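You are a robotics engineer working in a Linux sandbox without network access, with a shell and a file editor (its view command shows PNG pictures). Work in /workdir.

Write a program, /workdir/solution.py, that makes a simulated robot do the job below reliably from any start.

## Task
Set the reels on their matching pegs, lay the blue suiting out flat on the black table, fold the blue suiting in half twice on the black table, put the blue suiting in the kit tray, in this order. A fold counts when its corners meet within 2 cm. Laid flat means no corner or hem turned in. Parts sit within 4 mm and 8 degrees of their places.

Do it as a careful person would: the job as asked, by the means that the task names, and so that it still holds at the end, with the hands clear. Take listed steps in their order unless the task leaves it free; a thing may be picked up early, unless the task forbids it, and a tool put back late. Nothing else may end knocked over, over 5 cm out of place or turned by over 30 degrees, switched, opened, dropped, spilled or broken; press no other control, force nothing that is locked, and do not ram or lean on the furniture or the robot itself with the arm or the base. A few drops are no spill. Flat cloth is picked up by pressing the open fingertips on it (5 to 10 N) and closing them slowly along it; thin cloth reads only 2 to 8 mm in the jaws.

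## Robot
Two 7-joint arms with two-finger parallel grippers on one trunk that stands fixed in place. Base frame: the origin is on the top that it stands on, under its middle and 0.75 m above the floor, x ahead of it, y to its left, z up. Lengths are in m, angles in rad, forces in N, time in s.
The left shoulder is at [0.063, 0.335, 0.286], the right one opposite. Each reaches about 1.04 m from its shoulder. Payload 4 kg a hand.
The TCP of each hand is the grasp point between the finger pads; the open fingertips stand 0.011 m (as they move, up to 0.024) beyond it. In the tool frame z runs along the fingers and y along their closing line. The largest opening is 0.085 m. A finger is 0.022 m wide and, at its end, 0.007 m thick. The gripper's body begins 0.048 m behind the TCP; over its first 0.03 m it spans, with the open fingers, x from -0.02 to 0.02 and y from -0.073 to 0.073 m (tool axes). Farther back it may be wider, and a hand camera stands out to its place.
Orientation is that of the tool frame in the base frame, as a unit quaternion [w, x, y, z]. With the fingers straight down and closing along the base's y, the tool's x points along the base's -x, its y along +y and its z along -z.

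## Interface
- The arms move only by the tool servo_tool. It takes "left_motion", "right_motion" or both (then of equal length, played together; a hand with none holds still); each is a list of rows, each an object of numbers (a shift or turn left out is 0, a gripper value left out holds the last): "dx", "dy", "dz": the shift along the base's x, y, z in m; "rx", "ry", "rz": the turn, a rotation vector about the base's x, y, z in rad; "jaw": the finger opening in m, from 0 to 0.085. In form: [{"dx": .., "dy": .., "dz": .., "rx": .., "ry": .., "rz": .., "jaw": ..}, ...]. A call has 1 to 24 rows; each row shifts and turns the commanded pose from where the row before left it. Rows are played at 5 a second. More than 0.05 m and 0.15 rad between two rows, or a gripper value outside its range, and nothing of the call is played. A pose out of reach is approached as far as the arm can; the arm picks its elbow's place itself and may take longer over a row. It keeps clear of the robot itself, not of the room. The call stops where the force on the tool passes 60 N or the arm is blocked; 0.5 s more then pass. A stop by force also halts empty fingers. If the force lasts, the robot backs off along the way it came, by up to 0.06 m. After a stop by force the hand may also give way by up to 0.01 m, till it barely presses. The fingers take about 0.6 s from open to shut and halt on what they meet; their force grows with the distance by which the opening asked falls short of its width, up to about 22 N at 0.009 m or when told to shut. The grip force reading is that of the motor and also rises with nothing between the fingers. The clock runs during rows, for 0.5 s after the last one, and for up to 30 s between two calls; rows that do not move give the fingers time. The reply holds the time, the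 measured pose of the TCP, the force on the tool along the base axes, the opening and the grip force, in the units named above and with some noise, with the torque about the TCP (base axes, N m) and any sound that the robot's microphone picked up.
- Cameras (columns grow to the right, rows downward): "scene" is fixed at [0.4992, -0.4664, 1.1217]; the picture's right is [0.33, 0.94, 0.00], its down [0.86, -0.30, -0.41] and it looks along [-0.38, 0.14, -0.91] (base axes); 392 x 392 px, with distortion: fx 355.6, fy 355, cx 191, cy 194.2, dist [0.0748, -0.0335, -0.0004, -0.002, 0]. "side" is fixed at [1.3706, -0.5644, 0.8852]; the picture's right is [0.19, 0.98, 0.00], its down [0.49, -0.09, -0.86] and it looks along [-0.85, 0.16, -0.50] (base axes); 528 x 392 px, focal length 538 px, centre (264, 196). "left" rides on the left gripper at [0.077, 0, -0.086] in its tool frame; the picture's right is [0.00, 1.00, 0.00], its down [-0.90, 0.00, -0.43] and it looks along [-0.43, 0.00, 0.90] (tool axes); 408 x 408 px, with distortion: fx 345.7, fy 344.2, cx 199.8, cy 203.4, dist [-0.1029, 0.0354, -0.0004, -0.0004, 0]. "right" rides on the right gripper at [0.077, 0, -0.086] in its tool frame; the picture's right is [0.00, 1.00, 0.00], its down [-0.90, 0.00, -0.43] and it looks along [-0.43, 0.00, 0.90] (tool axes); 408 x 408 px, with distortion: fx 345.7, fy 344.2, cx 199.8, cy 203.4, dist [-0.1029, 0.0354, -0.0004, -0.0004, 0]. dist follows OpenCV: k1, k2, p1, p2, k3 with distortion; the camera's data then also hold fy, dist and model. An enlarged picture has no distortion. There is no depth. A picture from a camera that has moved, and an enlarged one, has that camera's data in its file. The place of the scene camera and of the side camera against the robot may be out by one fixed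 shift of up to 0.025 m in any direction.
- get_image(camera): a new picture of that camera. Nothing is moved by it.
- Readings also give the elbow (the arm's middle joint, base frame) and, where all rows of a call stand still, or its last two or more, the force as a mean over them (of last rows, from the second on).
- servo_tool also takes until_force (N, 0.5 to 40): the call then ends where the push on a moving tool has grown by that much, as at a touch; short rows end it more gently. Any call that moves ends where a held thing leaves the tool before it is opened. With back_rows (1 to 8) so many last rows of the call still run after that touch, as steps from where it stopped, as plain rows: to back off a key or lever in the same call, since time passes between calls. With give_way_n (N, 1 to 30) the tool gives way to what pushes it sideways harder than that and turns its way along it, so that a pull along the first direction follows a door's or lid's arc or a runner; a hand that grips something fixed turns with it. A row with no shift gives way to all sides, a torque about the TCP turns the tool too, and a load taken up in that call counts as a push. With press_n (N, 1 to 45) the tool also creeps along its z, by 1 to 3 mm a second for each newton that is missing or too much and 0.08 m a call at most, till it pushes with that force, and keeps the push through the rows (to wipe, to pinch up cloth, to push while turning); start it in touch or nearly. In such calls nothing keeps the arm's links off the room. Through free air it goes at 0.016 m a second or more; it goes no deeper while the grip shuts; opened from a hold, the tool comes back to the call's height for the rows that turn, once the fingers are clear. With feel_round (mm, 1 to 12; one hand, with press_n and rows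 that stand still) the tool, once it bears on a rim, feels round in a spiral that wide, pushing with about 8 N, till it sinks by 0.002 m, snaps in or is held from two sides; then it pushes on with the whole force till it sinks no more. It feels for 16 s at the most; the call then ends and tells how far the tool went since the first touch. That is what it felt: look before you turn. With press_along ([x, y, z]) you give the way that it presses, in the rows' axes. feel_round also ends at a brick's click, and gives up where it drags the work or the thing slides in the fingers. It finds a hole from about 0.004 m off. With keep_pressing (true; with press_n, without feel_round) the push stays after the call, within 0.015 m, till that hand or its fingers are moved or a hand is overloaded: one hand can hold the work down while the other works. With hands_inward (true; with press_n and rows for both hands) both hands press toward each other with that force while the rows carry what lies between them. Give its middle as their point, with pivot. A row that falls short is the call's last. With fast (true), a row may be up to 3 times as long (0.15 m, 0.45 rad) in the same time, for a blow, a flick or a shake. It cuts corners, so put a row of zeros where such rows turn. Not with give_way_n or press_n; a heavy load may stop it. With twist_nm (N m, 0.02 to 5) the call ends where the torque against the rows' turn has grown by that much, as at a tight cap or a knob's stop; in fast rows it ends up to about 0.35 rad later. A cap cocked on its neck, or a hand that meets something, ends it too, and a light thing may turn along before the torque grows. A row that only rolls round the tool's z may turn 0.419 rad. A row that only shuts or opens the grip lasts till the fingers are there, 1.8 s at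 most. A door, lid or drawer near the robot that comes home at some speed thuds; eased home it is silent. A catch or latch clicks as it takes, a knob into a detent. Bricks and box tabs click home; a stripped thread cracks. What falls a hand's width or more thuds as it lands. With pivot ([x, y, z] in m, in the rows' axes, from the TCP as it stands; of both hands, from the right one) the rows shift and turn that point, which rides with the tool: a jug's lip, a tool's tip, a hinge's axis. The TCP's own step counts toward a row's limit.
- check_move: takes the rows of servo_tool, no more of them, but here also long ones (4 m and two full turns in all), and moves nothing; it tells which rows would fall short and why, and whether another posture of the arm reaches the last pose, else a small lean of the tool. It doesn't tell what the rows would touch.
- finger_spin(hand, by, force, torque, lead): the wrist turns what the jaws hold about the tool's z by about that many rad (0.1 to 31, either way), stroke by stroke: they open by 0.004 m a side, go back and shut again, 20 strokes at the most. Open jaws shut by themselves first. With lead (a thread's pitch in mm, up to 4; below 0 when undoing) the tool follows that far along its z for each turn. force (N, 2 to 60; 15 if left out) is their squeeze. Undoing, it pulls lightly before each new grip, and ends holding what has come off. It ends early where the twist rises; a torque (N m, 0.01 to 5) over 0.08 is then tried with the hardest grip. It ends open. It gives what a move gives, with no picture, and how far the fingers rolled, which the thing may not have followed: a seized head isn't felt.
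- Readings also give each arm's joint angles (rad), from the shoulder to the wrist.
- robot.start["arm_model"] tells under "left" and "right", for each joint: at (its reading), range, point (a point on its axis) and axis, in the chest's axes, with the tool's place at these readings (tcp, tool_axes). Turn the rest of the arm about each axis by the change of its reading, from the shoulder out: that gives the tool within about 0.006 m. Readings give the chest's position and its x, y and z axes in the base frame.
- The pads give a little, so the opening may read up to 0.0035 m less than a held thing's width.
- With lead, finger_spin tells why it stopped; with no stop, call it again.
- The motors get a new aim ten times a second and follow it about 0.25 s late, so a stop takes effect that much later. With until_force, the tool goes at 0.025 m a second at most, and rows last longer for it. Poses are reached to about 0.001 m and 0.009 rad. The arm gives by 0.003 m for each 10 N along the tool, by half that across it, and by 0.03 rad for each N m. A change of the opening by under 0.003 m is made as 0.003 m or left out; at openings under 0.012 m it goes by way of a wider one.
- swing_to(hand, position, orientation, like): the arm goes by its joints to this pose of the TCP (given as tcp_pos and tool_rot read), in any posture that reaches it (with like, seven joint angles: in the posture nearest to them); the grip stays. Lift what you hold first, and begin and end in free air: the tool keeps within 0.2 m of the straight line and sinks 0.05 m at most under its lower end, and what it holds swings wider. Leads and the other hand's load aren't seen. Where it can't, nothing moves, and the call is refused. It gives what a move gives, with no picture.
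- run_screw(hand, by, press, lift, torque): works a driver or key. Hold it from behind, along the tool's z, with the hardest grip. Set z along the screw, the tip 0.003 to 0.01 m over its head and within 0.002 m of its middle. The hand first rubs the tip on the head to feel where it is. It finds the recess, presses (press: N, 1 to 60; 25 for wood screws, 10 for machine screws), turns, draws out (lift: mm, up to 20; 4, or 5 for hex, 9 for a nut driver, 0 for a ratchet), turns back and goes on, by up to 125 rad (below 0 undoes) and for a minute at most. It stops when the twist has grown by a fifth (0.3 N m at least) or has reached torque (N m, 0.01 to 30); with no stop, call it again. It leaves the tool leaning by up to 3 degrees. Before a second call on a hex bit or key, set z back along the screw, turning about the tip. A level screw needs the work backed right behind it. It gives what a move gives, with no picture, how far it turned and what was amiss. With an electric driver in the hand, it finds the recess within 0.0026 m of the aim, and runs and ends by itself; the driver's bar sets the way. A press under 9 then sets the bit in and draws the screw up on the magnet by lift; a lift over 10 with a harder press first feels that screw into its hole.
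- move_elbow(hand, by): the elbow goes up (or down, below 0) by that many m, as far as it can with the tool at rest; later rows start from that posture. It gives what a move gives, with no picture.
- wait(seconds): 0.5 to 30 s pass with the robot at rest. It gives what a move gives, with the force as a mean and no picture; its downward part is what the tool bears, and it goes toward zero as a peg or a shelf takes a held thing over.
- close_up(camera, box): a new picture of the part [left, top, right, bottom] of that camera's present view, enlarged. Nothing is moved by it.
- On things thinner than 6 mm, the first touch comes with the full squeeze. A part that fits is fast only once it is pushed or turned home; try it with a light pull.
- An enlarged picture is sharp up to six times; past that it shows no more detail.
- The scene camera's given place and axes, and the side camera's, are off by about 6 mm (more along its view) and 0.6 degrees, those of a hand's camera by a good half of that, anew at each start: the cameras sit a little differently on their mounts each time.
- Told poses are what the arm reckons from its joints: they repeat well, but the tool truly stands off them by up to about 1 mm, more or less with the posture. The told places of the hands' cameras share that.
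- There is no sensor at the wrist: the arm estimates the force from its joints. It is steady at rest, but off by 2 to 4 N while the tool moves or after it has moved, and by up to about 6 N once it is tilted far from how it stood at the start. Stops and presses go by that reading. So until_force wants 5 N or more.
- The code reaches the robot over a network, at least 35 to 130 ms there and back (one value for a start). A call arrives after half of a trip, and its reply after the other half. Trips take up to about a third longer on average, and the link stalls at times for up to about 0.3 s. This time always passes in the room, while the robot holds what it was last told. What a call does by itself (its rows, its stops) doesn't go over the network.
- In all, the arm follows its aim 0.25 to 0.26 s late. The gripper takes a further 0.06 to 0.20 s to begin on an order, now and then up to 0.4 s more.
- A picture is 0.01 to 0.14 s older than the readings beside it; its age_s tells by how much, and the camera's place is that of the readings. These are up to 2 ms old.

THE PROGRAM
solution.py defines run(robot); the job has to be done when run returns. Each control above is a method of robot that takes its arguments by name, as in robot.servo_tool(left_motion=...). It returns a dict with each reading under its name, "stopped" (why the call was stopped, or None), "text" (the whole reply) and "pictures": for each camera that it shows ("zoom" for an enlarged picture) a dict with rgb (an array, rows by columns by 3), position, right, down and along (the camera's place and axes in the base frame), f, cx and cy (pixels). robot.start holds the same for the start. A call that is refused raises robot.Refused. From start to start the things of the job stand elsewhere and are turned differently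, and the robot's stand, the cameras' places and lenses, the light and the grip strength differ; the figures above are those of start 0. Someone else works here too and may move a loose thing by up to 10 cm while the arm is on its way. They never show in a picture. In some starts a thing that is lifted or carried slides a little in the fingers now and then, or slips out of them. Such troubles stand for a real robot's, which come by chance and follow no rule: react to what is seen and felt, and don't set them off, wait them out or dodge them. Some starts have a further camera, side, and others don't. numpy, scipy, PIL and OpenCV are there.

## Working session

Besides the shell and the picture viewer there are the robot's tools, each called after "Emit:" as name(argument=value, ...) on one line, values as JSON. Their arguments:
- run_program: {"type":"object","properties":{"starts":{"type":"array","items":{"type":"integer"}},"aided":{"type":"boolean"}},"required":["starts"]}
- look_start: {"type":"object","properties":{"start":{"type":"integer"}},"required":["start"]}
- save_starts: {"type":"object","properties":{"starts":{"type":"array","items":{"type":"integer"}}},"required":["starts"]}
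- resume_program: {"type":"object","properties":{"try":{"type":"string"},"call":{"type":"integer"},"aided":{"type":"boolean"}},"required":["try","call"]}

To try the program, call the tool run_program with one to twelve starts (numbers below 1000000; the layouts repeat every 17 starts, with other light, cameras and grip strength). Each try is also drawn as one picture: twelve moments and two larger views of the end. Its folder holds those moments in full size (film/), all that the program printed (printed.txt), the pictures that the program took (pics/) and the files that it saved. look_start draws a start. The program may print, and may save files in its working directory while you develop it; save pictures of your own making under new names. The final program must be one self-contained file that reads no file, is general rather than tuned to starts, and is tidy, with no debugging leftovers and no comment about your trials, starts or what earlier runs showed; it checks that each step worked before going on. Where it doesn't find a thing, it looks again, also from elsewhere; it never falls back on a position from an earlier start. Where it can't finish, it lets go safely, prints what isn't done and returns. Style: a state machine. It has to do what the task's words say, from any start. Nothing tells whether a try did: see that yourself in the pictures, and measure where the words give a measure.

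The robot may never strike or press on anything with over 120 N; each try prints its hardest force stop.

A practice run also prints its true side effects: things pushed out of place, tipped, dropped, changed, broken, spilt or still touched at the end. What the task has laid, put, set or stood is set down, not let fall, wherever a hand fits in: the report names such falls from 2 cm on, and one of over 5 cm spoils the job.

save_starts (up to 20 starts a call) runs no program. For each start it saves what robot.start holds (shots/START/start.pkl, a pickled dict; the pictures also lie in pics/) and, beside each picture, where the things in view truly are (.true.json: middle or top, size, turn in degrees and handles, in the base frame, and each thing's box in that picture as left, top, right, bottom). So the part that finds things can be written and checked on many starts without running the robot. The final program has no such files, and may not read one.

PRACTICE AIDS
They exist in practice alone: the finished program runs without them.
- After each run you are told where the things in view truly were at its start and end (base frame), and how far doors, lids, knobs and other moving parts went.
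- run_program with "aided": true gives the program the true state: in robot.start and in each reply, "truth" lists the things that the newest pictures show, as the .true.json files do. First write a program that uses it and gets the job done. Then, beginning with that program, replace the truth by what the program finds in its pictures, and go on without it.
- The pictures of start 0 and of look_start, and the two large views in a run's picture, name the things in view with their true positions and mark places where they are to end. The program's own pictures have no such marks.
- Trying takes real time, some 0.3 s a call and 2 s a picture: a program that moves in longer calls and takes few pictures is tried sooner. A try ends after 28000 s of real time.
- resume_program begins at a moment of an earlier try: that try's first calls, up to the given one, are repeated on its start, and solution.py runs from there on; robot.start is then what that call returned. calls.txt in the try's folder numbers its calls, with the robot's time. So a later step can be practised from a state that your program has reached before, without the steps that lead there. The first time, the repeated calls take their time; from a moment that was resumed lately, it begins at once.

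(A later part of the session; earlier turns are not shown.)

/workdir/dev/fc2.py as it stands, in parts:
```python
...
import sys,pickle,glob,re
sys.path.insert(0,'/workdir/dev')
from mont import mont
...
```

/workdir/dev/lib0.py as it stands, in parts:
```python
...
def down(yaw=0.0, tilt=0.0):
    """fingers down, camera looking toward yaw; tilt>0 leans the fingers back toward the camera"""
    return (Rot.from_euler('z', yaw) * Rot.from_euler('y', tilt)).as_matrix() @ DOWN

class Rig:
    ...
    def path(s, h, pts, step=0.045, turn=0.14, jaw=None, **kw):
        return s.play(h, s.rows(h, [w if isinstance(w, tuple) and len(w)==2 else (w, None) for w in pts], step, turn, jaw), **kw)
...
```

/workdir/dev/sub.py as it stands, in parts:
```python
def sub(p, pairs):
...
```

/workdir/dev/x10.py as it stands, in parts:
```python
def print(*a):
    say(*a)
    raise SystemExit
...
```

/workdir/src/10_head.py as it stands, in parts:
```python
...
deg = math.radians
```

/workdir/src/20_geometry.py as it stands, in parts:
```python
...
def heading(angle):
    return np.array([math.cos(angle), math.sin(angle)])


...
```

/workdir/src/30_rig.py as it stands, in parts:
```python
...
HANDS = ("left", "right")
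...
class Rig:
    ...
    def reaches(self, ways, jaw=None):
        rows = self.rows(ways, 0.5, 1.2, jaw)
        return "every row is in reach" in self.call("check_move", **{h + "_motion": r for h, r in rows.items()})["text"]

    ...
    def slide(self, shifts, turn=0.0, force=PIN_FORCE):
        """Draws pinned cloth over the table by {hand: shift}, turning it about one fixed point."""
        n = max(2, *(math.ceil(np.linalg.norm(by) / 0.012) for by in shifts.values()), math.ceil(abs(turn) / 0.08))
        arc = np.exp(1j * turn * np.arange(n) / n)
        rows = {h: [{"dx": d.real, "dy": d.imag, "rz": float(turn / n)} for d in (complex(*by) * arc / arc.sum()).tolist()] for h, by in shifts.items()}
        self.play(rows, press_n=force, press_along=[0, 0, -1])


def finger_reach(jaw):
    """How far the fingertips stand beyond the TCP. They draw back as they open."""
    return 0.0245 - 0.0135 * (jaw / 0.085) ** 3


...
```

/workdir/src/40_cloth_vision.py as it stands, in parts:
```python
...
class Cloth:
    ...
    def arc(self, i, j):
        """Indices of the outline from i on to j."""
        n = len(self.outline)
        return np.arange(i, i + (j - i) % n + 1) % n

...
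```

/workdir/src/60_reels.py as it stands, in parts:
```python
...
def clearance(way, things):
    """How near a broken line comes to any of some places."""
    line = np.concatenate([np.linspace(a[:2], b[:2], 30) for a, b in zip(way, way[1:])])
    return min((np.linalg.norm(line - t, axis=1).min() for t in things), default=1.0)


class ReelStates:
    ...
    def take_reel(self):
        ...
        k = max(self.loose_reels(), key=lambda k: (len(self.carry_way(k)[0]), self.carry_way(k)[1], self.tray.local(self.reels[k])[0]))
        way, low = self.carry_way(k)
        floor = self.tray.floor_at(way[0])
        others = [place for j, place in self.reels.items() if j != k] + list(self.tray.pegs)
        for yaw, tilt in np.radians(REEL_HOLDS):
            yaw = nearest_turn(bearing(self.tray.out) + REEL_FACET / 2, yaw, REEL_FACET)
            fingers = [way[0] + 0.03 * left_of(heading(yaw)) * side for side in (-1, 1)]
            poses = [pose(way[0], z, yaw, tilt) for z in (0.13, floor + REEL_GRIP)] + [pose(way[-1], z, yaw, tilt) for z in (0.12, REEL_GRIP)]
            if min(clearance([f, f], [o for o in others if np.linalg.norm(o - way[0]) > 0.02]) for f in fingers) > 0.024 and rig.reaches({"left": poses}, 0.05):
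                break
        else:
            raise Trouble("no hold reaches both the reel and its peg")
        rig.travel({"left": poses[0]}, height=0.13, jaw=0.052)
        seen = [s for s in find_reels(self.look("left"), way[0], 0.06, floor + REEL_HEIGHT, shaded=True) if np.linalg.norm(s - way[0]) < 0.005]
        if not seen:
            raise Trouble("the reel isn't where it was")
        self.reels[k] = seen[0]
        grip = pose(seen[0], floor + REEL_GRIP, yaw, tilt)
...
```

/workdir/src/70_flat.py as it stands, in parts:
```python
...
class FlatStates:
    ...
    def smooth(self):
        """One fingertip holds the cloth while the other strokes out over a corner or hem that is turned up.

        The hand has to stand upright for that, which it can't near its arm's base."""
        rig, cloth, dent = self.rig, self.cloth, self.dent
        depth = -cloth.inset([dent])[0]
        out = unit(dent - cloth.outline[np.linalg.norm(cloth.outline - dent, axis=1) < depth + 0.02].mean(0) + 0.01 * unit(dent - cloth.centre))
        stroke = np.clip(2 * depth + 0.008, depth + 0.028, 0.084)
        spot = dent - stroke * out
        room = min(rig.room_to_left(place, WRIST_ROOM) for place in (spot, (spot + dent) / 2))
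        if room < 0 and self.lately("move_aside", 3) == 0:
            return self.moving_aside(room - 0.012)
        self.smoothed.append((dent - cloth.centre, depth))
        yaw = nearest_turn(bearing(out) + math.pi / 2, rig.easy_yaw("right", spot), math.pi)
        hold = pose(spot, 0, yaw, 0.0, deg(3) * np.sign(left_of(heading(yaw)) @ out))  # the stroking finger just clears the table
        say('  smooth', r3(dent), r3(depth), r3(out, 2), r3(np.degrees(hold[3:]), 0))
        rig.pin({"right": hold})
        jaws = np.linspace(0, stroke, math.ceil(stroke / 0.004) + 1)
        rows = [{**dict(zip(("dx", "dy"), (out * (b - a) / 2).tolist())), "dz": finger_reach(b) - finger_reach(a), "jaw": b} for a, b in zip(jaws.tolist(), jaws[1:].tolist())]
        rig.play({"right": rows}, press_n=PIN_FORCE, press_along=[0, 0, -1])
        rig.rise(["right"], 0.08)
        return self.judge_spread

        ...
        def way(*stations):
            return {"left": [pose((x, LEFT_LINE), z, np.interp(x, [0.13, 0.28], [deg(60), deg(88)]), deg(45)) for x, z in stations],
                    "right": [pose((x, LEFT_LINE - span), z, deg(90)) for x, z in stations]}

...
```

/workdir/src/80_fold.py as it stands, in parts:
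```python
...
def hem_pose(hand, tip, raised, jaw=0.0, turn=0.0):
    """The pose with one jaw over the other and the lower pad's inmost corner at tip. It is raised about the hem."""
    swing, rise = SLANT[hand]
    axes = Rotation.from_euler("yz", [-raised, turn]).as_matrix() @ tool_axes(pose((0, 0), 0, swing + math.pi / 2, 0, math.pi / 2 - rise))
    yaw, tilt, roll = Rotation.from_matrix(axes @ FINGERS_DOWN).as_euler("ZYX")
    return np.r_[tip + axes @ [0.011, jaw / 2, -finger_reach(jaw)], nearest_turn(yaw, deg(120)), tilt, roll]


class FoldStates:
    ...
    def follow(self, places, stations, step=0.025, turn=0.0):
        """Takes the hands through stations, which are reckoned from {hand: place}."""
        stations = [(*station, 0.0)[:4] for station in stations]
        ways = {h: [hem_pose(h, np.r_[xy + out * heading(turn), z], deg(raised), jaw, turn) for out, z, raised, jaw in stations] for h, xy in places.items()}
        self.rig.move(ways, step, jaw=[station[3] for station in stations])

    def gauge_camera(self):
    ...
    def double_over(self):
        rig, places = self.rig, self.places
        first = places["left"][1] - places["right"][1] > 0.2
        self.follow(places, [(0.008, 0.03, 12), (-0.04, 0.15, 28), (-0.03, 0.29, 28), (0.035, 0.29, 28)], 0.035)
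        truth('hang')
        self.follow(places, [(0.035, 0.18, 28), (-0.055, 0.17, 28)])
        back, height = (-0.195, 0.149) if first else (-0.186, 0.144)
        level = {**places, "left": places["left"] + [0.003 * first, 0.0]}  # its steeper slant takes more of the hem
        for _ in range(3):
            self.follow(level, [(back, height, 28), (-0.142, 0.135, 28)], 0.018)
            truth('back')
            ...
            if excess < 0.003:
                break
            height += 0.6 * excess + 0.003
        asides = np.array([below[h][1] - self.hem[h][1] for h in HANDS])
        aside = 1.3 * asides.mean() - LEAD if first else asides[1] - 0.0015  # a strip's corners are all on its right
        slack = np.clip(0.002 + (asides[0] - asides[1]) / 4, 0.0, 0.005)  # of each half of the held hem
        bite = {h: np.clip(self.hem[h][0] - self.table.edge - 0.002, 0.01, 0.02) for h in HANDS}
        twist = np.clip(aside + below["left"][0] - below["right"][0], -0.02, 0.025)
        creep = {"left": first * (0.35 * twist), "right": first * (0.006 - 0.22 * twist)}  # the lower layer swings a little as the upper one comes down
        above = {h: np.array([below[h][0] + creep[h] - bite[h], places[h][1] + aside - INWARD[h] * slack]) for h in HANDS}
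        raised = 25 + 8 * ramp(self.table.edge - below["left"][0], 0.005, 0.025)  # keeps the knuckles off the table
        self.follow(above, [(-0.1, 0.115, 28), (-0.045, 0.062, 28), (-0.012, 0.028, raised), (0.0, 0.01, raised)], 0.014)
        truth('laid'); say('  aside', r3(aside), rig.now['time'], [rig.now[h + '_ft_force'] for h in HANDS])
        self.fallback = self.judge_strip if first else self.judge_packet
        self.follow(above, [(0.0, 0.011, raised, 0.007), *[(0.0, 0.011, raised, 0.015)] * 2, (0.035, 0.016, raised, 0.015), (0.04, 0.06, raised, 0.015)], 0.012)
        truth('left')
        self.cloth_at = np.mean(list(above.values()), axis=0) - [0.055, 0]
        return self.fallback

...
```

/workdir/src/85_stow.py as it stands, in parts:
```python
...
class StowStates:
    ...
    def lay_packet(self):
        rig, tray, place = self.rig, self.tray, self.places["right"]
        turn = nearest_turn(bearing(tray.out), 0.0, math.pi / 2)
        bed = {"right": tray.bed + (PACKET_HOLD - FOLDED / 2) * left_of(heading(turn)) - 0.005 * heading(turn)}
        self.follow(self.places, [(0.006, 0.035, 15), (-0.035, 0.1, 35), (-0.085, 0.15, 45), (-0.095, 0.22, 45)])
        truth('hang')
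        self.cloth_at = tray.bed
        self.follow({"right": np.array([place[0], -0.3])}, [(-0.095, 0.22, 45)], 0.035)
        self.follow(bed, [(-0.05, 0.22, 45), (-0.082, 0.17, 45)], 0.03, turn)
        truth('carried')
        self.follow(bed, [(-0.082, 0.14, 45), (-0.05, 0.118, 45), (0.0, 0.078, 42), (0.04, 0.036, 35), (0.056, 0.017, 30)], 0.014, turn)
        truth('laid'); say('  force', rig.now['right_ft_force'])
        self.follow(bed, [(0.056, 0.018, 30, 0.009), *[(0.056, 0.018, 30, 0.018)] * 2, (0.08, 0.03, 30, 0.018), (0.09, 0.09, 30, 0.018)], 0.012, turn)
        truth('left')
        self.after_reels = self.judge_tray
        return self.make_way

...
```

```bash
cd /workdir && cat > /tmp/ed.py <<'EOF'
import sys
sys.path.insert(0,'/workdir/dev')
from sub import sub
sub('/workdir/src/80_fold.py', [
 ('        rig, places = self.rig, self.places\n        first', '        places = self.places\n        first'),
 ("say('  aside', r3(aside), rig.now['time'], [rig.now[h + '_ft_force'] for h in HANDS])", "say('  aside', r3(aside), self.rig.now['time'], [self.rig.now[h + '_ft_force'] for h in HANDS])"),
 ('''        ways = {h: [hem_pose(h, np.r_[xy + out * heading(turn), z], deg(raised), jaw, turn) for out, z, raised, jaw in stations] for h, xy in places.items()}
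''','''        ways = {h: [hem_pose(h, np.r_[xy + out * heading(turn), z], deg(raised), jaw, turn) for out, z, raised, jaw in stations]
                for h, xy in places.items()}
'''),
 ('''        creep = {"left": first * (0.35 * twist), "right": first * (0.006 - 0.22 * twist)}  # the lower layer swings a little as the upper one comes down
''','''        # The lower layer swings a little as the upper one comes down.
        creep = {"left": first * (0.35 * twist), "right": first * (0.006 - 0.22 * twist)}
'''),
 ('''        self.follow(above, [(0.0, 0.011, raised, 0.007), *[(0.0, 0.011, raised, 0.015)] * 2, (0.035, 0.016, raised, 0.015), (0.04, 0.06, raised, 0.015)], 0.012)
''','''        opening = [(0.0, 0.011, raised, jaw) for jaw in (0.007, 0.015, 0.015)]
        self.follow(above, opening + [(0.035, 0.016, raised, 0.015), (0.04, 0.06, raised, 0.015)], 0.012)
'''),
])
sub('/workdir/src/85_stow.py', [
 ('        rig, tray, place = self.rig, self.tray, self.places["right"]', '        tray, place = self.tray, self.places["right"]'),
 ("say('  force', rig.now['right_ft_force'])", "say('  force', self.rig.now['right_ft_force'])"),
])
sub('/workdir/src/30_rig.py', [
 ('''        rows = {h: [{"dx": d.real, "dy": d.imag, "rz": float(turn / n)} for d in (complex(*by) * arc / arc.sum()).tolist()] for h, by in shifts.items()}
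''','''        rows = {h: [{"dx": d.real, "dy": d.imag, "rz": float(turn / n)} for d in (complex(*by) * arc / arc.sum()).tolist()]
                for h, by in shifts.items()}
'''),
])
sub('/workdir/src/60_reels.py', [
 ('''            if min(clearance([f, f], [o for o in others if np.linalg.norm(o - way[0]) > 0.02]) for f in fingers) > 0.024 and rig.reaches({"left": poses}, 0.05):
''','''            room = min(clearance([f, f], [o for o in others if np.linalg.norm(o - way[0]) > 0.02]) for f in fingers)
            if room > 0.024 and rig.reaches({"left": poses}, 0.05):
'''),
])
sub('/workdir/src/70_flat.py', [
 ('''        rows = [{**dict(zip(("dx", "dy"), (out * (b - a) / 2).tolist())), "dz": finger_reach(b) - finger_reach(a), "jaw": b} for a, b in zip(jaws.tolist(), jaws[1:].tolist())]
''','''        rows = [{**dict(zip(("dx", "dy"), (out * (b - a) / 2).tolist())), "dz": finger_reach(b) - finger_reach(a), "jaw": b}
                for a, b in zip(jaws.tolist(), jaws[1:].tolist())]
'''),
])
EOF
python /tmp/ed.py; tail -c 120 src/30_rig.py | cat -A | tail -4; head -c 100 src/40_cloth_vision.py | cat -A | head -4
```

```text
ght when the fingertips touch the table."""$
    return finger_reach(jaw) * math.cos(tilt) + 0.011 * abs(math.sin(tilt))$
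$
# ---------------------------------------------------------------- seeing the cloth$
$
SPACING = 0.00
```

```bash
cd /workdir && printf '\n' >> src/30_rig.py && python dev/final.py && grep -n -B3 '^# -----' solution.py | cut -c1-90 | head -60; python -c "import solution"; grep -n "rig\b" solution.py | sed -n '/double_over/,+3p' | head; python - <<'EOF'
import ast
t=ast.parse(open('/workdir/solution.py').read())
# undefined-name check
import builtins
glob={n.name for n in t.body if isinstance(n,(ast.FunctionDef,ast.ClassDef))}
for n in t.body:
    if isinstance(n,ast.Assign):
        for x in ast.walk(n.targets[0]):
            if isinstance(x,ast.Name): glob.add(x.id)
    if isinstance(n,(ast.Import,ast.ImportFrom)):
        for a in n.names: glob.add(a.asname or a.name)
def check(f):
    st={n.id for n in ast.walk(f) if isinstance(n,ast.Name) and isinstance(n.ctx,ast.Store)}
    for g in ast.walk(f):
        if isinstance(g,(ast.FunctionDef,ast.Lambda)):
            st|={a.arg for a in g.args.args+g.args.kwonlyargs}
            if g.args.kwarg: st.add(g.args.kwarg.arg)
            if g.args.vararg: st.add(g.args.vararg.arg)
            if isinstance(g,ast.FunctionDef): st.add(g.name)
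        if isinstance(g,ast.ExceptHandler) and g.name: st.add(g.name)
    ld={n.id for n in ast.walk(f) if isinstance(n,ast.Name) and isinstance(n.ctx,ast.Load)}
    bad=ld-st-glob-set(dir(builtins))
    if bad: print(f.name,bad)
for n in t.body:
    if isinstance(n,ast.FunctionDef): check(n)
    if isinstance(n,ast.ClassDef):
        for m in n.body:
            if isinstance(m,ast.FunctionDef): check(m)
print('ok')
EOF
```

```text
1708 lines; longest 150
unused in note {'found'}
16-deg = math.radians
17-
18-
19:# ---------------------------------------------------------------- geometry and cameras
--
133-    return labels == 1 + np.argmax(np.bincount(labels.ravel())[1:]) if count else mask
134-
135-
136:# ---------------------------------------------------------------- the robot
--
361-    return finger_reach(jaw) * math.cos(tilt) + 0.011 * abs(math.sin(tilt))
362-
363-
364:# ---------------------------------------------------------------- seeing the cloth
--
576-    return max((np.linalg.norm(a - b) for a in ends for b in ends), default=0.0)
577-
578-
579:# ---------------------------------------------------------------- seeing the tray, it
--
819-        return {int(peg): self.reels[k] for k, peg in zip(*linear_sum_assignment(cost)
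820-
821-
822:# ---------------------------------------------------------------- the reels
--
967-        self.leave_reel()
968-
969-
970:# ---------------------------------------------------------------- laying the cloth fl
--
1363-        return self.drag(np.array([0.0, self.leftward]))
1364-
1365-
1366:# ---------------------------------------------------------------- folding
--
1567-        return self.survey_tray
1568-
1569-
1570:# ---------------------------------------------------------------- into the tray
--
1626-        self.stand_by(LEFT_PARK)
1627-
1628-
1629:# ---------------------------------------------------------------- the job
ok
```

Emit:
run_program(starts=[701,702,703,704,705,706,707,708,709,710,711,712], aided=false)

```text
start 701: the program ran to its end; ended at 402 s after 210 calls; force stops 0; side effects: none; picture: runs/069_start701/film.png
truly, at the start (base frame, m): kit tray middle [0.22, -0.07, 0.02], turned -2.0 degrees; cream thread reel middle [0.268, -0.142, 0.031], turned -2.0 degrees; teal thread reel middle [0.163, -0.131, 0.031], turned -2.0 degrees; orange thread reel middle [0.179, -0.049, 0.031], turned -2.0 degrees; purple thread reel middle [0.277, -0.06, 0.031], turned -2.0 degrees; blue suiting middle [0.092, -0.765, 0.012], its own corners [[0.01, -0.77, 0.0], [0.044, -0.674, 0.0], [0.104, -0.668, 0.036], [0.184, -0.881, 0.0]], 37% lying open; black table top [-0.057, -0.129, 0.0], turned 90.0 degrees; kit tray top [0.219, -0.101, 0.005], turned -2.0 degrees
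truly, at the end (base frame, m): kit tray middle [0.22, -0.07, 0.02], turned -2.0 degrees; cream thread reel middle [0.142, 0.045, 0.031], turned -2.0 degrees; teal thread reel middle [0.197, 0.043, 0.031], turned -2.0 degrees; orange thread reel middle [0.251, 0.041, 0.031], turned -2.0 degrees; purple thread reel middle [0.307, 0.039, 0.031], turned -2.0 degrees; blue suiting middle [0.218, -0.1, 0.007], its own corners [[0.294, -0.164, 0.005], [0.291, -0.165, 0.006], [0.296, -0.166, 0.006], [0.289, -0.164, 0.007]], 26% lying open; black table top [-0.057, -0.129, 0.0], turned 90.0 degrees; kit tray top [0.219, -0.101, 0.005], turned -2.0 degrees
done

start 702: the program ran to its end; ended at 386 s after 199 calls; force stops 0; side effects: none; picture: runs/069_start702/film.png
truly, at the start (base frame, m): kit tray middle [0.237, -0.074, 0.02], turned 9.0 degrees; cream thread reel middle [0.297, -0.135, 0.031], turned 9.0 degrees; teal thread reel middle [0.193, -0.144, 0.031], turned 9.0 degrees; orange thread reel middle [0.192, -0.061, 0.031], turned 9.0 degrees; purple thread reel middle [0.29, -0.053, 0.031], turned 9.0 degrees; blue suiting middle [0.078, -0.795, 0.015], its own corners [[-0.015, -0.844, 0.019], [0.003, -0.724, 0.018], [0.042, -0.719, 0.0], [0.184, -0.871, 0.0]], 29% lying open; black table top [-0.057, -0.128, 0.0], turned 90.0 degrees; kit tray top [0.242, -0.104, 0.005], turned 9.0 degrees
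truly, at the end (base frame, m): kit tray middle [0.237, -0.073, 0.02], turned 9.0 degrees; cream thread reel middle [0.138, 0.024, 0.031], turned 9.0 degrees; teal thread reel middle [0.191, 0.033, 0.031], turned 9.0 degrees; orange thread reel middle [0.245, 0.042, 0.031], turned 9.0 degrees; purple thread reel middle [0.299, 0.05, 0.031], turned 9.0 degrees; blue suiting middle [0.245, -0.109, 0.007], its own corners [[0.331, -0.161, 0.005], [0.328, -0.16, 0.006], [0.334, -0.155, 0.006], [0.325, -0.16, 0.007]], 26% lying open; black table top [-0.057, -0.128, 0.0], turned 90.0 degrees; kit tray top [0.242, -0.104, 0.005], turned 9.0 degrees
done

start 703: the program ran to its end; ended at 460 s after 234 calls; force stops 0; side effects: none; picture: runs/069_start703/film.png
truly, at the start (base frame, m): kit tray middle [0.183, -0.093, 0.02], turned 179.0 degrees; cream thread reel middle [0.134, -0.022, 0.031], turned 179.0 degrees; teal thread reel middle [0.239, -0.032, 0.031], turned 179.0 degrees; orange thread reel middle [0.224, -0.114, 0.031], turned 179.0 degrees; purple thread reel middle [0.126, -0.104, 0.031], turned 179.0 degrees; blue suiting middle [0.062, -0.809, 0.013], its own corners [[-0.023, -0.846, 0.0], [0.011, -0.722, 0.0], [0.031, -0.721, 0.002], [0.159, -0.913, 0.0]], 33% lying open; black table top [-0.057, -0.228, 0.0], turned 90.0 degrees; kit tray top [0.183, -0.063, 0.005], turned 179.0 degrees
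truly, at the end (base frame, m): kit tray middle [0.183, -0.093, 0.02], turned 179.0 degrees; cream thread reel middle [0.263, -0.207, 0.031], turned 179.0 degrees; teal thread reel middle [0.207, -0.205, 0.031], turned 179.0 degrees; orange thread reel middle [0.153, -0.204, 0.031], turned 179.0 degrees; purple thread reel middle [0.098, -0.203, 0.031], turned 179.0 degrees; blue suiting middle [0.188, -0.067, 0.007], its own corners [[0.263, -0.13, 0.006], [0.265, -0.131, 0.006], [0.26, -0.135, 0.011], [0.261, -0.131, 0.005]], 26% lying open; black table top [-0.057, -0.228, 0.0], turned 90.0 degrees; kit tray top [0.183, -0.063, 0.005], turned 179.0 degrees
done

start 704: the program ran to its end; ended at 429 s after 216 calls; force stops 0; side effects: none; picture: runs/069_start704/film.png
truly, at the start (base frame, m): kit tray middle [0.19, -0.018, 0.02], turned -174.0 degrees; cream thread reel middle [0.133, 0.046, 0.031], turned -174.0 degrees; teal thread reel middle [0.238, 0.05, 0.031], turned -174.0 degrees; orange thread reel middle [0.234, -0.033, 0.031], turned -174.0 degrees; purple thread reel middle [0.136, -0.036, 0.031], turned -174.0 degrees; blue suiting middle [0.013, -0.764, 0.014], its own corners [[-0.054, -0.803, 0.0], [-0.077, -0.708, 0.022], [-0.045, -0.712, 0.002], [0.139, -0.829, 0.0]], 29% lying open; black table top [-0.057, -0.128, 0.0], turned 90.0 degrees; kit tray top [0.187, 0.012, 0.005], turned -174.0 degrees
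truly, at the end (base frame, m): kit tray middle [0.19, -0.018, 0.02], turned -174.0 degrees; cream thread reel middle [0.284, -0.12, 0.031], turned -174.0 degrees; teal thread reel middle [0.23, -0.126, 0.031], turned -174.0 degrees; orange thread reel middle [0.175, -0.132, 0.031], turned -174.0 degrees; purple thread reel middle [0.12, -0.138, 0.031], turned -174.0 degrees; blue suiting middle [0.189, 0.008, 0.007], its own corners [[0.272, -0.049, 0.006], [0.272, -0.05, 0.005], [0.266, -0.05, 0.007], [0.271, -0.044, 0.007]], 27% lying open; black table top [-0.057, -0.128, 0.0], turned 90.0 degrees; kit tray top [0.187, 0.012, 0.005], turned -174.0 degrees
done

start 705: the program ran to its end; ended at 412 s after 206 calls; force stops 0; side effects: none; picture: runs/069_start705/film.png
truly, at the start (base frame, m): kit tray middle [0.21, -0.091, 0.02], turned 165.0 degrees; cream thread reel middle [0.181, -0.01, 0.031], turned 165.0 degrees; teal thread reel middle [0.28, -0.045, 0.031], turned 165.0 degrees; orange thread reel middle [0.246, -0.121, 0.031], turned 165.0 degrees; purple thread reel middle [0.153, -0.088, 0.031], turned 165.0 degrees; blue suiting middle [0.03, -0.778, 0.014], its own corners [[-0.055, -0.815, 0.008], [-0.047, -0.7, 0.02], [-0.013, -0.707, 0.0], [0.145, -0.828, 0.0]], 27% lying open; black table top [-0.057, -0.129, 0.0], turned 90.0 degrees; kit tray top [0.218, -0.061, 0.005], turned 165.0 degrees
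truly, at the end (base frame, m): kit tray middle [0.21, -0.091, 0.02], turned 165.0 degrees; cream thread reel middle [0.261, -0.221, 0.031], turned 165.0 degrees; teal thread reel middle [0.207, -0.206, 0.031], turned 165.0 degrees; orange thread reel middle [0.154, -0.191, 0.031], turned 165.0 degrees; purple thread reel middle [0.102, -0.176, 0.031], turned 165.0 degrees; blue suiting middle [0.221, -0.062, 0.007], its own corners [[0.277, -0.145, 0.005], [0.275, -0.147, 0.006], [0.278, -0.146, 0.006], [0.272, -0.142, 0.007]], 27% lying open; black table top [-0.057, -0.129, 0.0], turned 90.0 degrees; kit tray top [0.218, -0.061, 0.005], turned 165.0 degrees
done

start 706: the program ran to its end; ended at 797 s after 369 calls; force stops 1, the hardest at 60 N; side effects: none; picture: runs/069_start706/film.png
truly, at the start (base frame, m): kit tray middle [0.235, -0.069, 0.02], turned -9.0 degrees; cream thread reel middle [0.274, -0.146, 0.031], turned -9.0 degrees; teal thread reel middle [0.171, -0.122, 0.031], turned -9.0 degrees; orange thread reel middle [0.196, -0.043, 0.031], turned -9.0 degrees; purple thread reel middle [0.292, -0.065, 0.031], turned -9.0 degrees; blue suiting middle [0.091, -0.721, 0.015], its own corners [[0.005, -0.743, 0.01], [0.025, -0.647, 0.023], [0.046, -0.659, 0.004], [0.21, -0.792, 0.0]], 28% lying open; black table top [-0.057, -0.128, 0.0], turned 90.0 degrees; kit tray top [0.23, -0.099, 0.005], turned -9.0 degrees
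truly, at the end (base frame, m): kit tray middle [0.235, -0.069, 0.02], turned -9.0 degrees; cream thread reel middle [0.171, 0.054, 0.031], turned -8.0 degrees; teal thread reel middle [0.225, 0.045, 0.031], turned -9.0 degrees; orange thread reel middle [0.279, 0.038, 0.031], turned -9.0 degrees; purple thread reel middle [0.334, 0.029, 0.031], turned -9.0 degrees; blue suiting middle [0.235, -0.102, 0.007], its own corners [[0.295, -0.178, 0.008], [0.293, -0.158, 0.007], [0.307, -0.17, 0.006], [0.303, -0.177, 0.006]], 27% lying open; black table top [-0.057, -0.128, 0.0], turned 90.0 degrees; kit tray top [0.231, -0.099, 0.005], turned -9.0 degrees
spread: stopped in row 21 (right hand): the held thing left the tool; the commanded pose is now the measured one
done

start 707: the program ran to its end; ended at 684 s after 321 calls; force stops 0; side effects: none; picture: runs/069_start707/film.png
truly, at the start (base frame, m): kit tray middle [0.232, -0.001, 0.02], turned 5.0 degrees; cream thread reel middle [0.289, -0.066, 0.031], turned 5.0 degrees; teal thread reel middle [0.183, -0.068, 0.031], turned 5.0 degrees; orange thread reel middle [0.189, 0.015, 0.031], turned 5.0 degrees; purple thread reel middle [0.287, 0.016, 0.031], turned 5.0 degrees; blue suiting middle [0.02, -0.748, 0.014], its own corners [[-0.062, -0.771, 0.0], [-0.028, -0.649, 0.0], [-0.01, -0.704, 0.012], [0.107, -0.856, 0.0]], 30% lying open; black table top [-0.057, -0.129, 0.0], turned 90.0 degrees; kit tray top [0.235, -0.032, 0.005], turned 5.0 degrees
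truly, at the end (base frame, m): kit tray middle [0.232, -0.001, 0.02], turned 5.0 degrees; cream thread reel middle [0.14, 0.102, 0.031], turned 5.0 degrees; teal thread reel middle [0.194, 0.107, 0.031], turned 5.0 degrees; orange thread reel middle [0.249, 0.113, 0.031], turned 5.0 degrees; purple thread reel middle [0.303, 0.118, 0.031], turned 5.0 degrees; blue suiting middle [0.237, -0.034, 0.007], its own corners [[0.319, -0.086, 0.006], [0.32, -0.087, 0.005], [0.313, -0.091, 0.007], [0.322, -0.084, 0.008]], 27% lying open; black table top [-0.057, -0.129, 0.0], turned 90.0 degrees; kit tray top [0.235, -0.032, 0.005], turned 5.0 degrees
done

start 708: the program ran to its end; ended at 462 s after 222 calls; force stops 0; side effects: none; picture: runs/069_start708/film.png
truly, at the start (base frame, m): kit tray middle [0.227, -0.012, 0.02], turned -4.0 degrees; cream thread reel middle [0.271, -0.086, 0.031], turned -4.0 degrees; teal thread reel middle [0.167, -0.07, 0.031], turned -4.0 degrees; orange thread reel middle [0.187, 0.011, 0.031], turned -4.0 degrees; purple thread reel middle [0.284, -0.005, 0.031], turned -4.0 degrees; blue suiting middle [0.1, -0.777, 0.016], its own corners [[0.012, -0.791, 0.001], [0.039, -0.688, 0.0], [0.064, -0.714, 0.003], [0.182, -0.885, 0.003]], 27% lying open; black table top [-0.057, -0.129, 0.0], turned 90.0 degrees; kit tray top [0.225, -0.043, 0.005], turned -4.0 degrees
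truly, at the end (base frame, m): kit tray middle [0.227, -0.012, 0.02], turned -4.0 degrees; cream thread reel middle [0.154, 0.106, 0.031], turned -5.0 degrees; teal thread reel middle [0.209, 0.101, 0.031], turned -5.0 degrees; orange thread reel middle [0.263, 0.097, 0.031], turned -5.0 degrees; purple thread reel middle [0.318, 0.093, 0.031], turned -5.0 degrees; blue suiting middle [0.227, -0.044, 0.007], its own corners [[0.302, -0.109, 0.006], [0.298, -0.11, 0.005], [0.294, -0.116, 0.007], [0.3, -0.108, 0.006]], 25% lying open; black table top [-0.057, -0.129, 0.0], turned 90.0 degrees; kit tray top [0.225, -0.043, 0.005], turned -4.0 degrees
done

start 709: the program ran to its end; ended at 461 s after 227 calls; force stops 0; side effects: none; picture: runs/069_start709/film.png
truly, at the start (base frame, m): kit tray middle [0.235, -0.017, 0.02], turned -169.0 degrees; cream thread reel middle [0.173, 0.042, 0.031], turned -169.0 degrees; teal thread reel middle [0.277, 0.054, 0.031], turned -169.0 degrees; orange thread reel middle [0.28, -0.029, 0.031], turned -169.0 degrees; purple thread reel middle [0.182, -0.039, 0.031], turned -169.0 degrees; blue suiting middle [0.078, -0.797, 0.014], its own corners [[-0.003, -0.819, 0.0], [0.004, -0.716, 0.0], [0.021, -0.757, 0.008], [0.193, -0.855, 0.0]], 28% lying open; kit tray top [0.229, 0.013, 0.005], turned -169.0 degrees
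truly, at the end (base frame, m): kit tray middle [0.235, -0.017, 0.02], turned -169.0 degrees; cream thread reel middle [0.336, -0.111, 0.031], turned -169.0 degrees; teal thread reel middle [0.283, -0.122, 0.031], turned -169.0 degrees; orange thread reel middle [0.228, -0.132, 0.031], turned -169.0 degrees; purple thread reel middle [0.175, -0.143, 0.031], turned -170.0 degrees; blue suiting middle [0.232, 0.007, 0.007], its own corners [[0.321, -0.038, 0.007], [0.318, -0.041, 0.005], [0.316, -0.042, 0.007], [0.321, -0.037, 0.007]], 26% lying open; black table top [-0.057, -0.128, 0.0], turned 90.0 degrees; kit tray top [0.229, 0.013, 0.005], turned -169.0 degrees
done

start 710: the program ran to its end; ended at 483 s after 254 calls; force stops 0; side effects: none; picture: runs/069_start710/film.png
truly, at the start (base frame, m): kit tray middle [0.204, -0.096, 0.02], turned -172.0 degrees; cream thread reel middle [0.144, -0.034, 0.031], turned -172.0 degrees; teal thread reel middle [0.249, -0.027, 0.031], turned -172.0 degrees; orange thread reel middle [0.248, -0.11, 0.031], turned -172.0 degrees; purple thread reel middle [0.15, -0.116, 0.031], turned -172.0 degrees; blue suiting middle [0.029, -0.827, 0.015], its own corners [[-0.064, -0.821, 0.001], [0.007, -0.726, 0.0], [0.001, -0.757, 0.011], [0.103, -0.94, -0.003]], 28% lying open; black table top [-0.057, -0.129, 0.0], turned 90.0 degrees; kit tray top [0.2, -0.066, 0.005], turned -172.0 degrees
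truly, at the end (base frame, m): kit tray middle [0.204, -0.096, 0.02], turned -172.0 degrees; cream thread reel middle [0.302, -0.195, 0.031], turned -172.0 degrees; teal thread reel middle [0.248, -0.204, 0.031], turned -172.0 degrees; orange thread reel middle [0.194, -0.211, 0.031], turned -172.0 degrees; purple thread reel middle [0.139, -0.22, 0.031], turned -172.0 degrees; blue suiting middle [0.204, -0.076, 0.007], its own corners [[0.291, -0.125, 0.005], [0.291, -0.127, 0.006], [0.291, -0.128, 0.006], [0.282, -0.127, 0.007]], 27% lying open; black table top [-0.057, -0.129, 0.0], turned 90.0 degrees; kit tray top [0.2, -0.066, 0.005], turned -172.0 degrees
done

start 711: the program ran to its end; ended at 514 s after 253 calls; force stops 0; side effects: none; picture: runs/069_start711/film.png
truly, at the start (base frame, m): kit tray middle [0.193, -0.047, 0.02], turned 8.0 degrees; cream thread reel middle [0.252, -0.109, 0.031], turned 8.0 degrees; teal thread reel middle [0.147, -0.116, 0.031], turned 8.0 degrees; orange thread reel middle [0.149, -0.033, 0.031], turned 8.0 degrees; purple thread reel middle [0.247, -0.027, 0.031], turned 8.0 degrees; blue suiting middle [0.05, -0.819, 0.014], its own corners [[-0.032, -0.841, 0.003], [-0.03, -0.749, 0.012], [-0.005, -0.76, 0.01], [0.165, -0.864, 0.001]], 28% lying open; black table top [-0.057, -0.129, 0.0], turned 90.0 degrees; kit tray top [0.197, -0.077, 0.005], turned 8.0 degrees
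truly, at the end (base frame, m): kit tray middle [0.193, -0.047, 0.02], turned 8.0 degrees; cream thread reel middle [0.096, 0.053, 0.031], turned 8.0 degrees; teal thread reel middle [0.151, 0.061, 0.031], turned 8.0 degrees; orange thread reel middle [0.205, 0.068, 0.031], turned 8.0 degrees; purple thread reel middle [0.259, 0.075, 0.031], turned 8.0 degrees; blue suiting middle [0.198, -0.08, 0.007], its own corners [[0.285, -0.131, 0.005], [0.284, -0.133, 0.006], [0.285, -0.128, 0.006], [0.277, -0.134, 0.011]], 26% lying open; black table top [-0.057, -0.129, 0.0], turned 90.0 degrees; kit tray top [0.197, -0.077, 0.005], turned 8.0 degrees
done

start 712: the program ran to its end; ended at 423 s after 219 calls; force stops 0; side effects: none; picture: runs/069_start712/film.png
truly, at the start (base frame, m): kit tray middle [0.219, -0.066, 0.02], turned 11.0 degrees; cream thread reel middle [0.281, -0.125, 0.031], turned 11.0 degrees; teal thread reel middle [0.177, -0.137, 0.031], turned 11.0 degrees; orange thread reel middle [0.174, -0.054, 0.031], turned 11.0 degrees; purple thread reel middle [0.272, -0.043, 0.031], turned 11.0 degrees; blue suiting middle [0.103, -0.827, 0.013], its own corners [[0.011, -0.819, 0.0], [0.064, -0.729, 0.0], [0.069, -0.783, 0.008], [0.191, -0.947, -0.003]], 32% lying open; black table top [-0.057, -0.129, 0.0], turned 90.0 degrees; kit tray top [0.225, -0.096, 0.005], turned 11.0 degrees
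truly, at the end (base frame, m): kit tray middle [0.219, -0.066, 0.02], turned 11.0 degrees; cream thread reel middle [0.116, 0.029, 0.031], turned 11.0 degrees; teal thread reel middle [0.17, 0.039, 0.031], turned 11.0 degrees; orange thread reel middle [0.224, 0.05, 0.031], turned 11.0 degrees; purple thread reel middle [0.277, 0.06, 0.031], turned 11.0 degrees; blue suiting middle [0.228, -0.1, 0.007], its own corners [[0.318, -0.144, 0.006], [0.316, -0.144, 0.005], [0.312, -0.149, 0.007], [0.316, -0.146, 0.006]], 27% lying open; black table top [-0.057, -0.129, 0.0], turned 90.0 degrees; kit tray top [0.225, -0.096, 0.005], turned 11.0 degrees
done
```

```bash
cd /workdir && cat > dev/gaps.py <<'EOF'
import numpy as np, itertools, sys, json
def gap(c):
    c=np.array(c); return 1000*max(np.linalg.norm(a-b) for a,b in itertools.combinations(c,2))
for line in sys.stdin:
    k,c=line.split(' ',1); print(k, round(gap(json.loads(c)),1))
EOF
python dev/gaps.py <<'EOF'
701 [[0.294, -0.164, 0.005], [0.291, -0.165, 0.006], [0.296, -0.166, 0.006], [0.289, -0.164, 0.007]]
702 [[0.331, -0.161, 0.005], [0.328, -0.16, 0.006], [0.334, -0.155, 0.006], [0.325, -0.16, 0.007]]
703 [[0.263, -0.13, 0.006], [0.265, -0.131, 0.006], [0.26, -0.135, 0.011], [0.261, -0.131, 0.005]]
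704 [[0.272, -0.049, 0.006], [0.272, -0.05, 0.005], [0.266, -0.05, 0.007], [0.271, -0.044, 0.007]]
705 [[0.277, -0.145, 0.005], [0.275, -0.147, 0.006], [0.278, -0.146, 0.006], [0.272, -0.142, 0.007]]
706 [[0.295, -0.178, 0.008], [0.293, -0.158, 0.007], [0.307, -0.17, 0.006], [0.303, -0.177, 0.006]]
707 [[0.319, -0.086, 0.006], [0.32, -0.087, 0.005], [0.313, -0.091, 0.007], [0.322, -0.084, 0.008]]
708 [[0.302, -0.109, 0.006], [0.298, -0.11, 0.005], [0.294, -0.116, 0.007], [0.3, -0.108, 0.006]]
709 [[0.321, -0.038, 0.007], [0.318, -0.041, 0.005], [0.316, -0.042, 0.007], [0.321, -0.037, 0.007]]
710 [[0.291, -0.125, 0.005], [0.291, -0.127, 0.006], [0.291, -0.128, 0.006], [0.282, -0.127, 0.007]]
711 [[0.285, -0.131, 0.005], [0.284, -0.133, 0.006], [0.285, -0.128, 0.006], [0.277, -0.134, 0.011]]
712 [[0.318, -0.144, 0.006], [0.316, -0.144, 0.005], [0.312, -0.149, 0.007], [0.316, -0.146, 0.006]]
EOF
ls runs/069_start706 runs/069_start706/pics | head -150; grep -n -i "stop" runs/069_start706/calls.txt | head; head -5 runs/069_start706/calls.txt
```

```text
701 7.3
702 10.3
703 8.1
704 7.8
705 7.3
706 21.5
707 11.4
708 10.7
709 7.1
710 9.4
711 11.2
712 7.9
runs/069_start706:
calls.txt
film
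film.png
pics
printed.txt
solution.py

runs/069_start706/pics:
000_left.json
000_left.png
000_right.json
000_right.png
000_scene.json
000_scene.png
000_side.json
000_side.png
001_scene.json
001_scene.png
003_left.json
003_left.png
006_left.json
006_left.png
008_left.json
008_left.png
012_left.json
012_left.png
019_left.json
019_left.png
027_left.json
027_left.png
034_left.json
034_left.png
041_left.json
041_left.png
049_left.json
049_left.png
056_left.json
056_left.png
063_left.json
063_left.png
069_left.json
069_left.png
072_left.json
072_left.png
074_left.json
074_left.png
078_zoom.json
078_zoom.png
093_zoom.json
093_zoom.png
110_zoom.json
110_zoom.png
123_zoom.json
123_zoom.png
139_zoom.json
139_zoom.png
155_zoom.json
155_zoom.png
166_zoom.json
166_zoom.png
177_zoom.json
177_zoom.png
192_zoom.json
192_zoom.png
205_zoom.json
205_zoom.png
220_zoom.json
220_zoom.png
236_zoom.json
236_zoom.png
248_zoom.json
248_zoom.png
260_zoom.json
260_zoom.png
271_zoom.json
271_zoom.png
284_zoom.json
284_zoom.png
295_zoom.json
295_zoom.png
303_zoom.json
303_zoom.png
307_zoom.json
307_zoom.png
322_left.json
322_left.png
323_right.json
323_right.png
331_left.json
331_left.png
332_right.json
332_right.png
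339_zoom.json
339_zoom.png
347_zoom.json
347_zoom.png
354_zoom.json
354_zoom.png
355_zoom.json
355_zoom.png
356_zoom.json
356_zoom.png
366_left.json
366_left.png
367_right.json
367_right.png
374_left.json
374_left.png
375_right.json
375_right.png
383_zoom.json
383_zoom.png
384_zoom.json
384_zoom.png
386_left.json
386_left.png
388_left.json
388_left.png
391_left.json
391_left.png
402_right.json
402_right.png
412_left.json
412_left.png
415_left.json
415_left.png
418_left.json
418_left.png
1 0.1 s get_image
2 3.8 s servo_tool
3 3.9 s get_image
4 7.4 s servo_tool
5 7.5 s get_image
```

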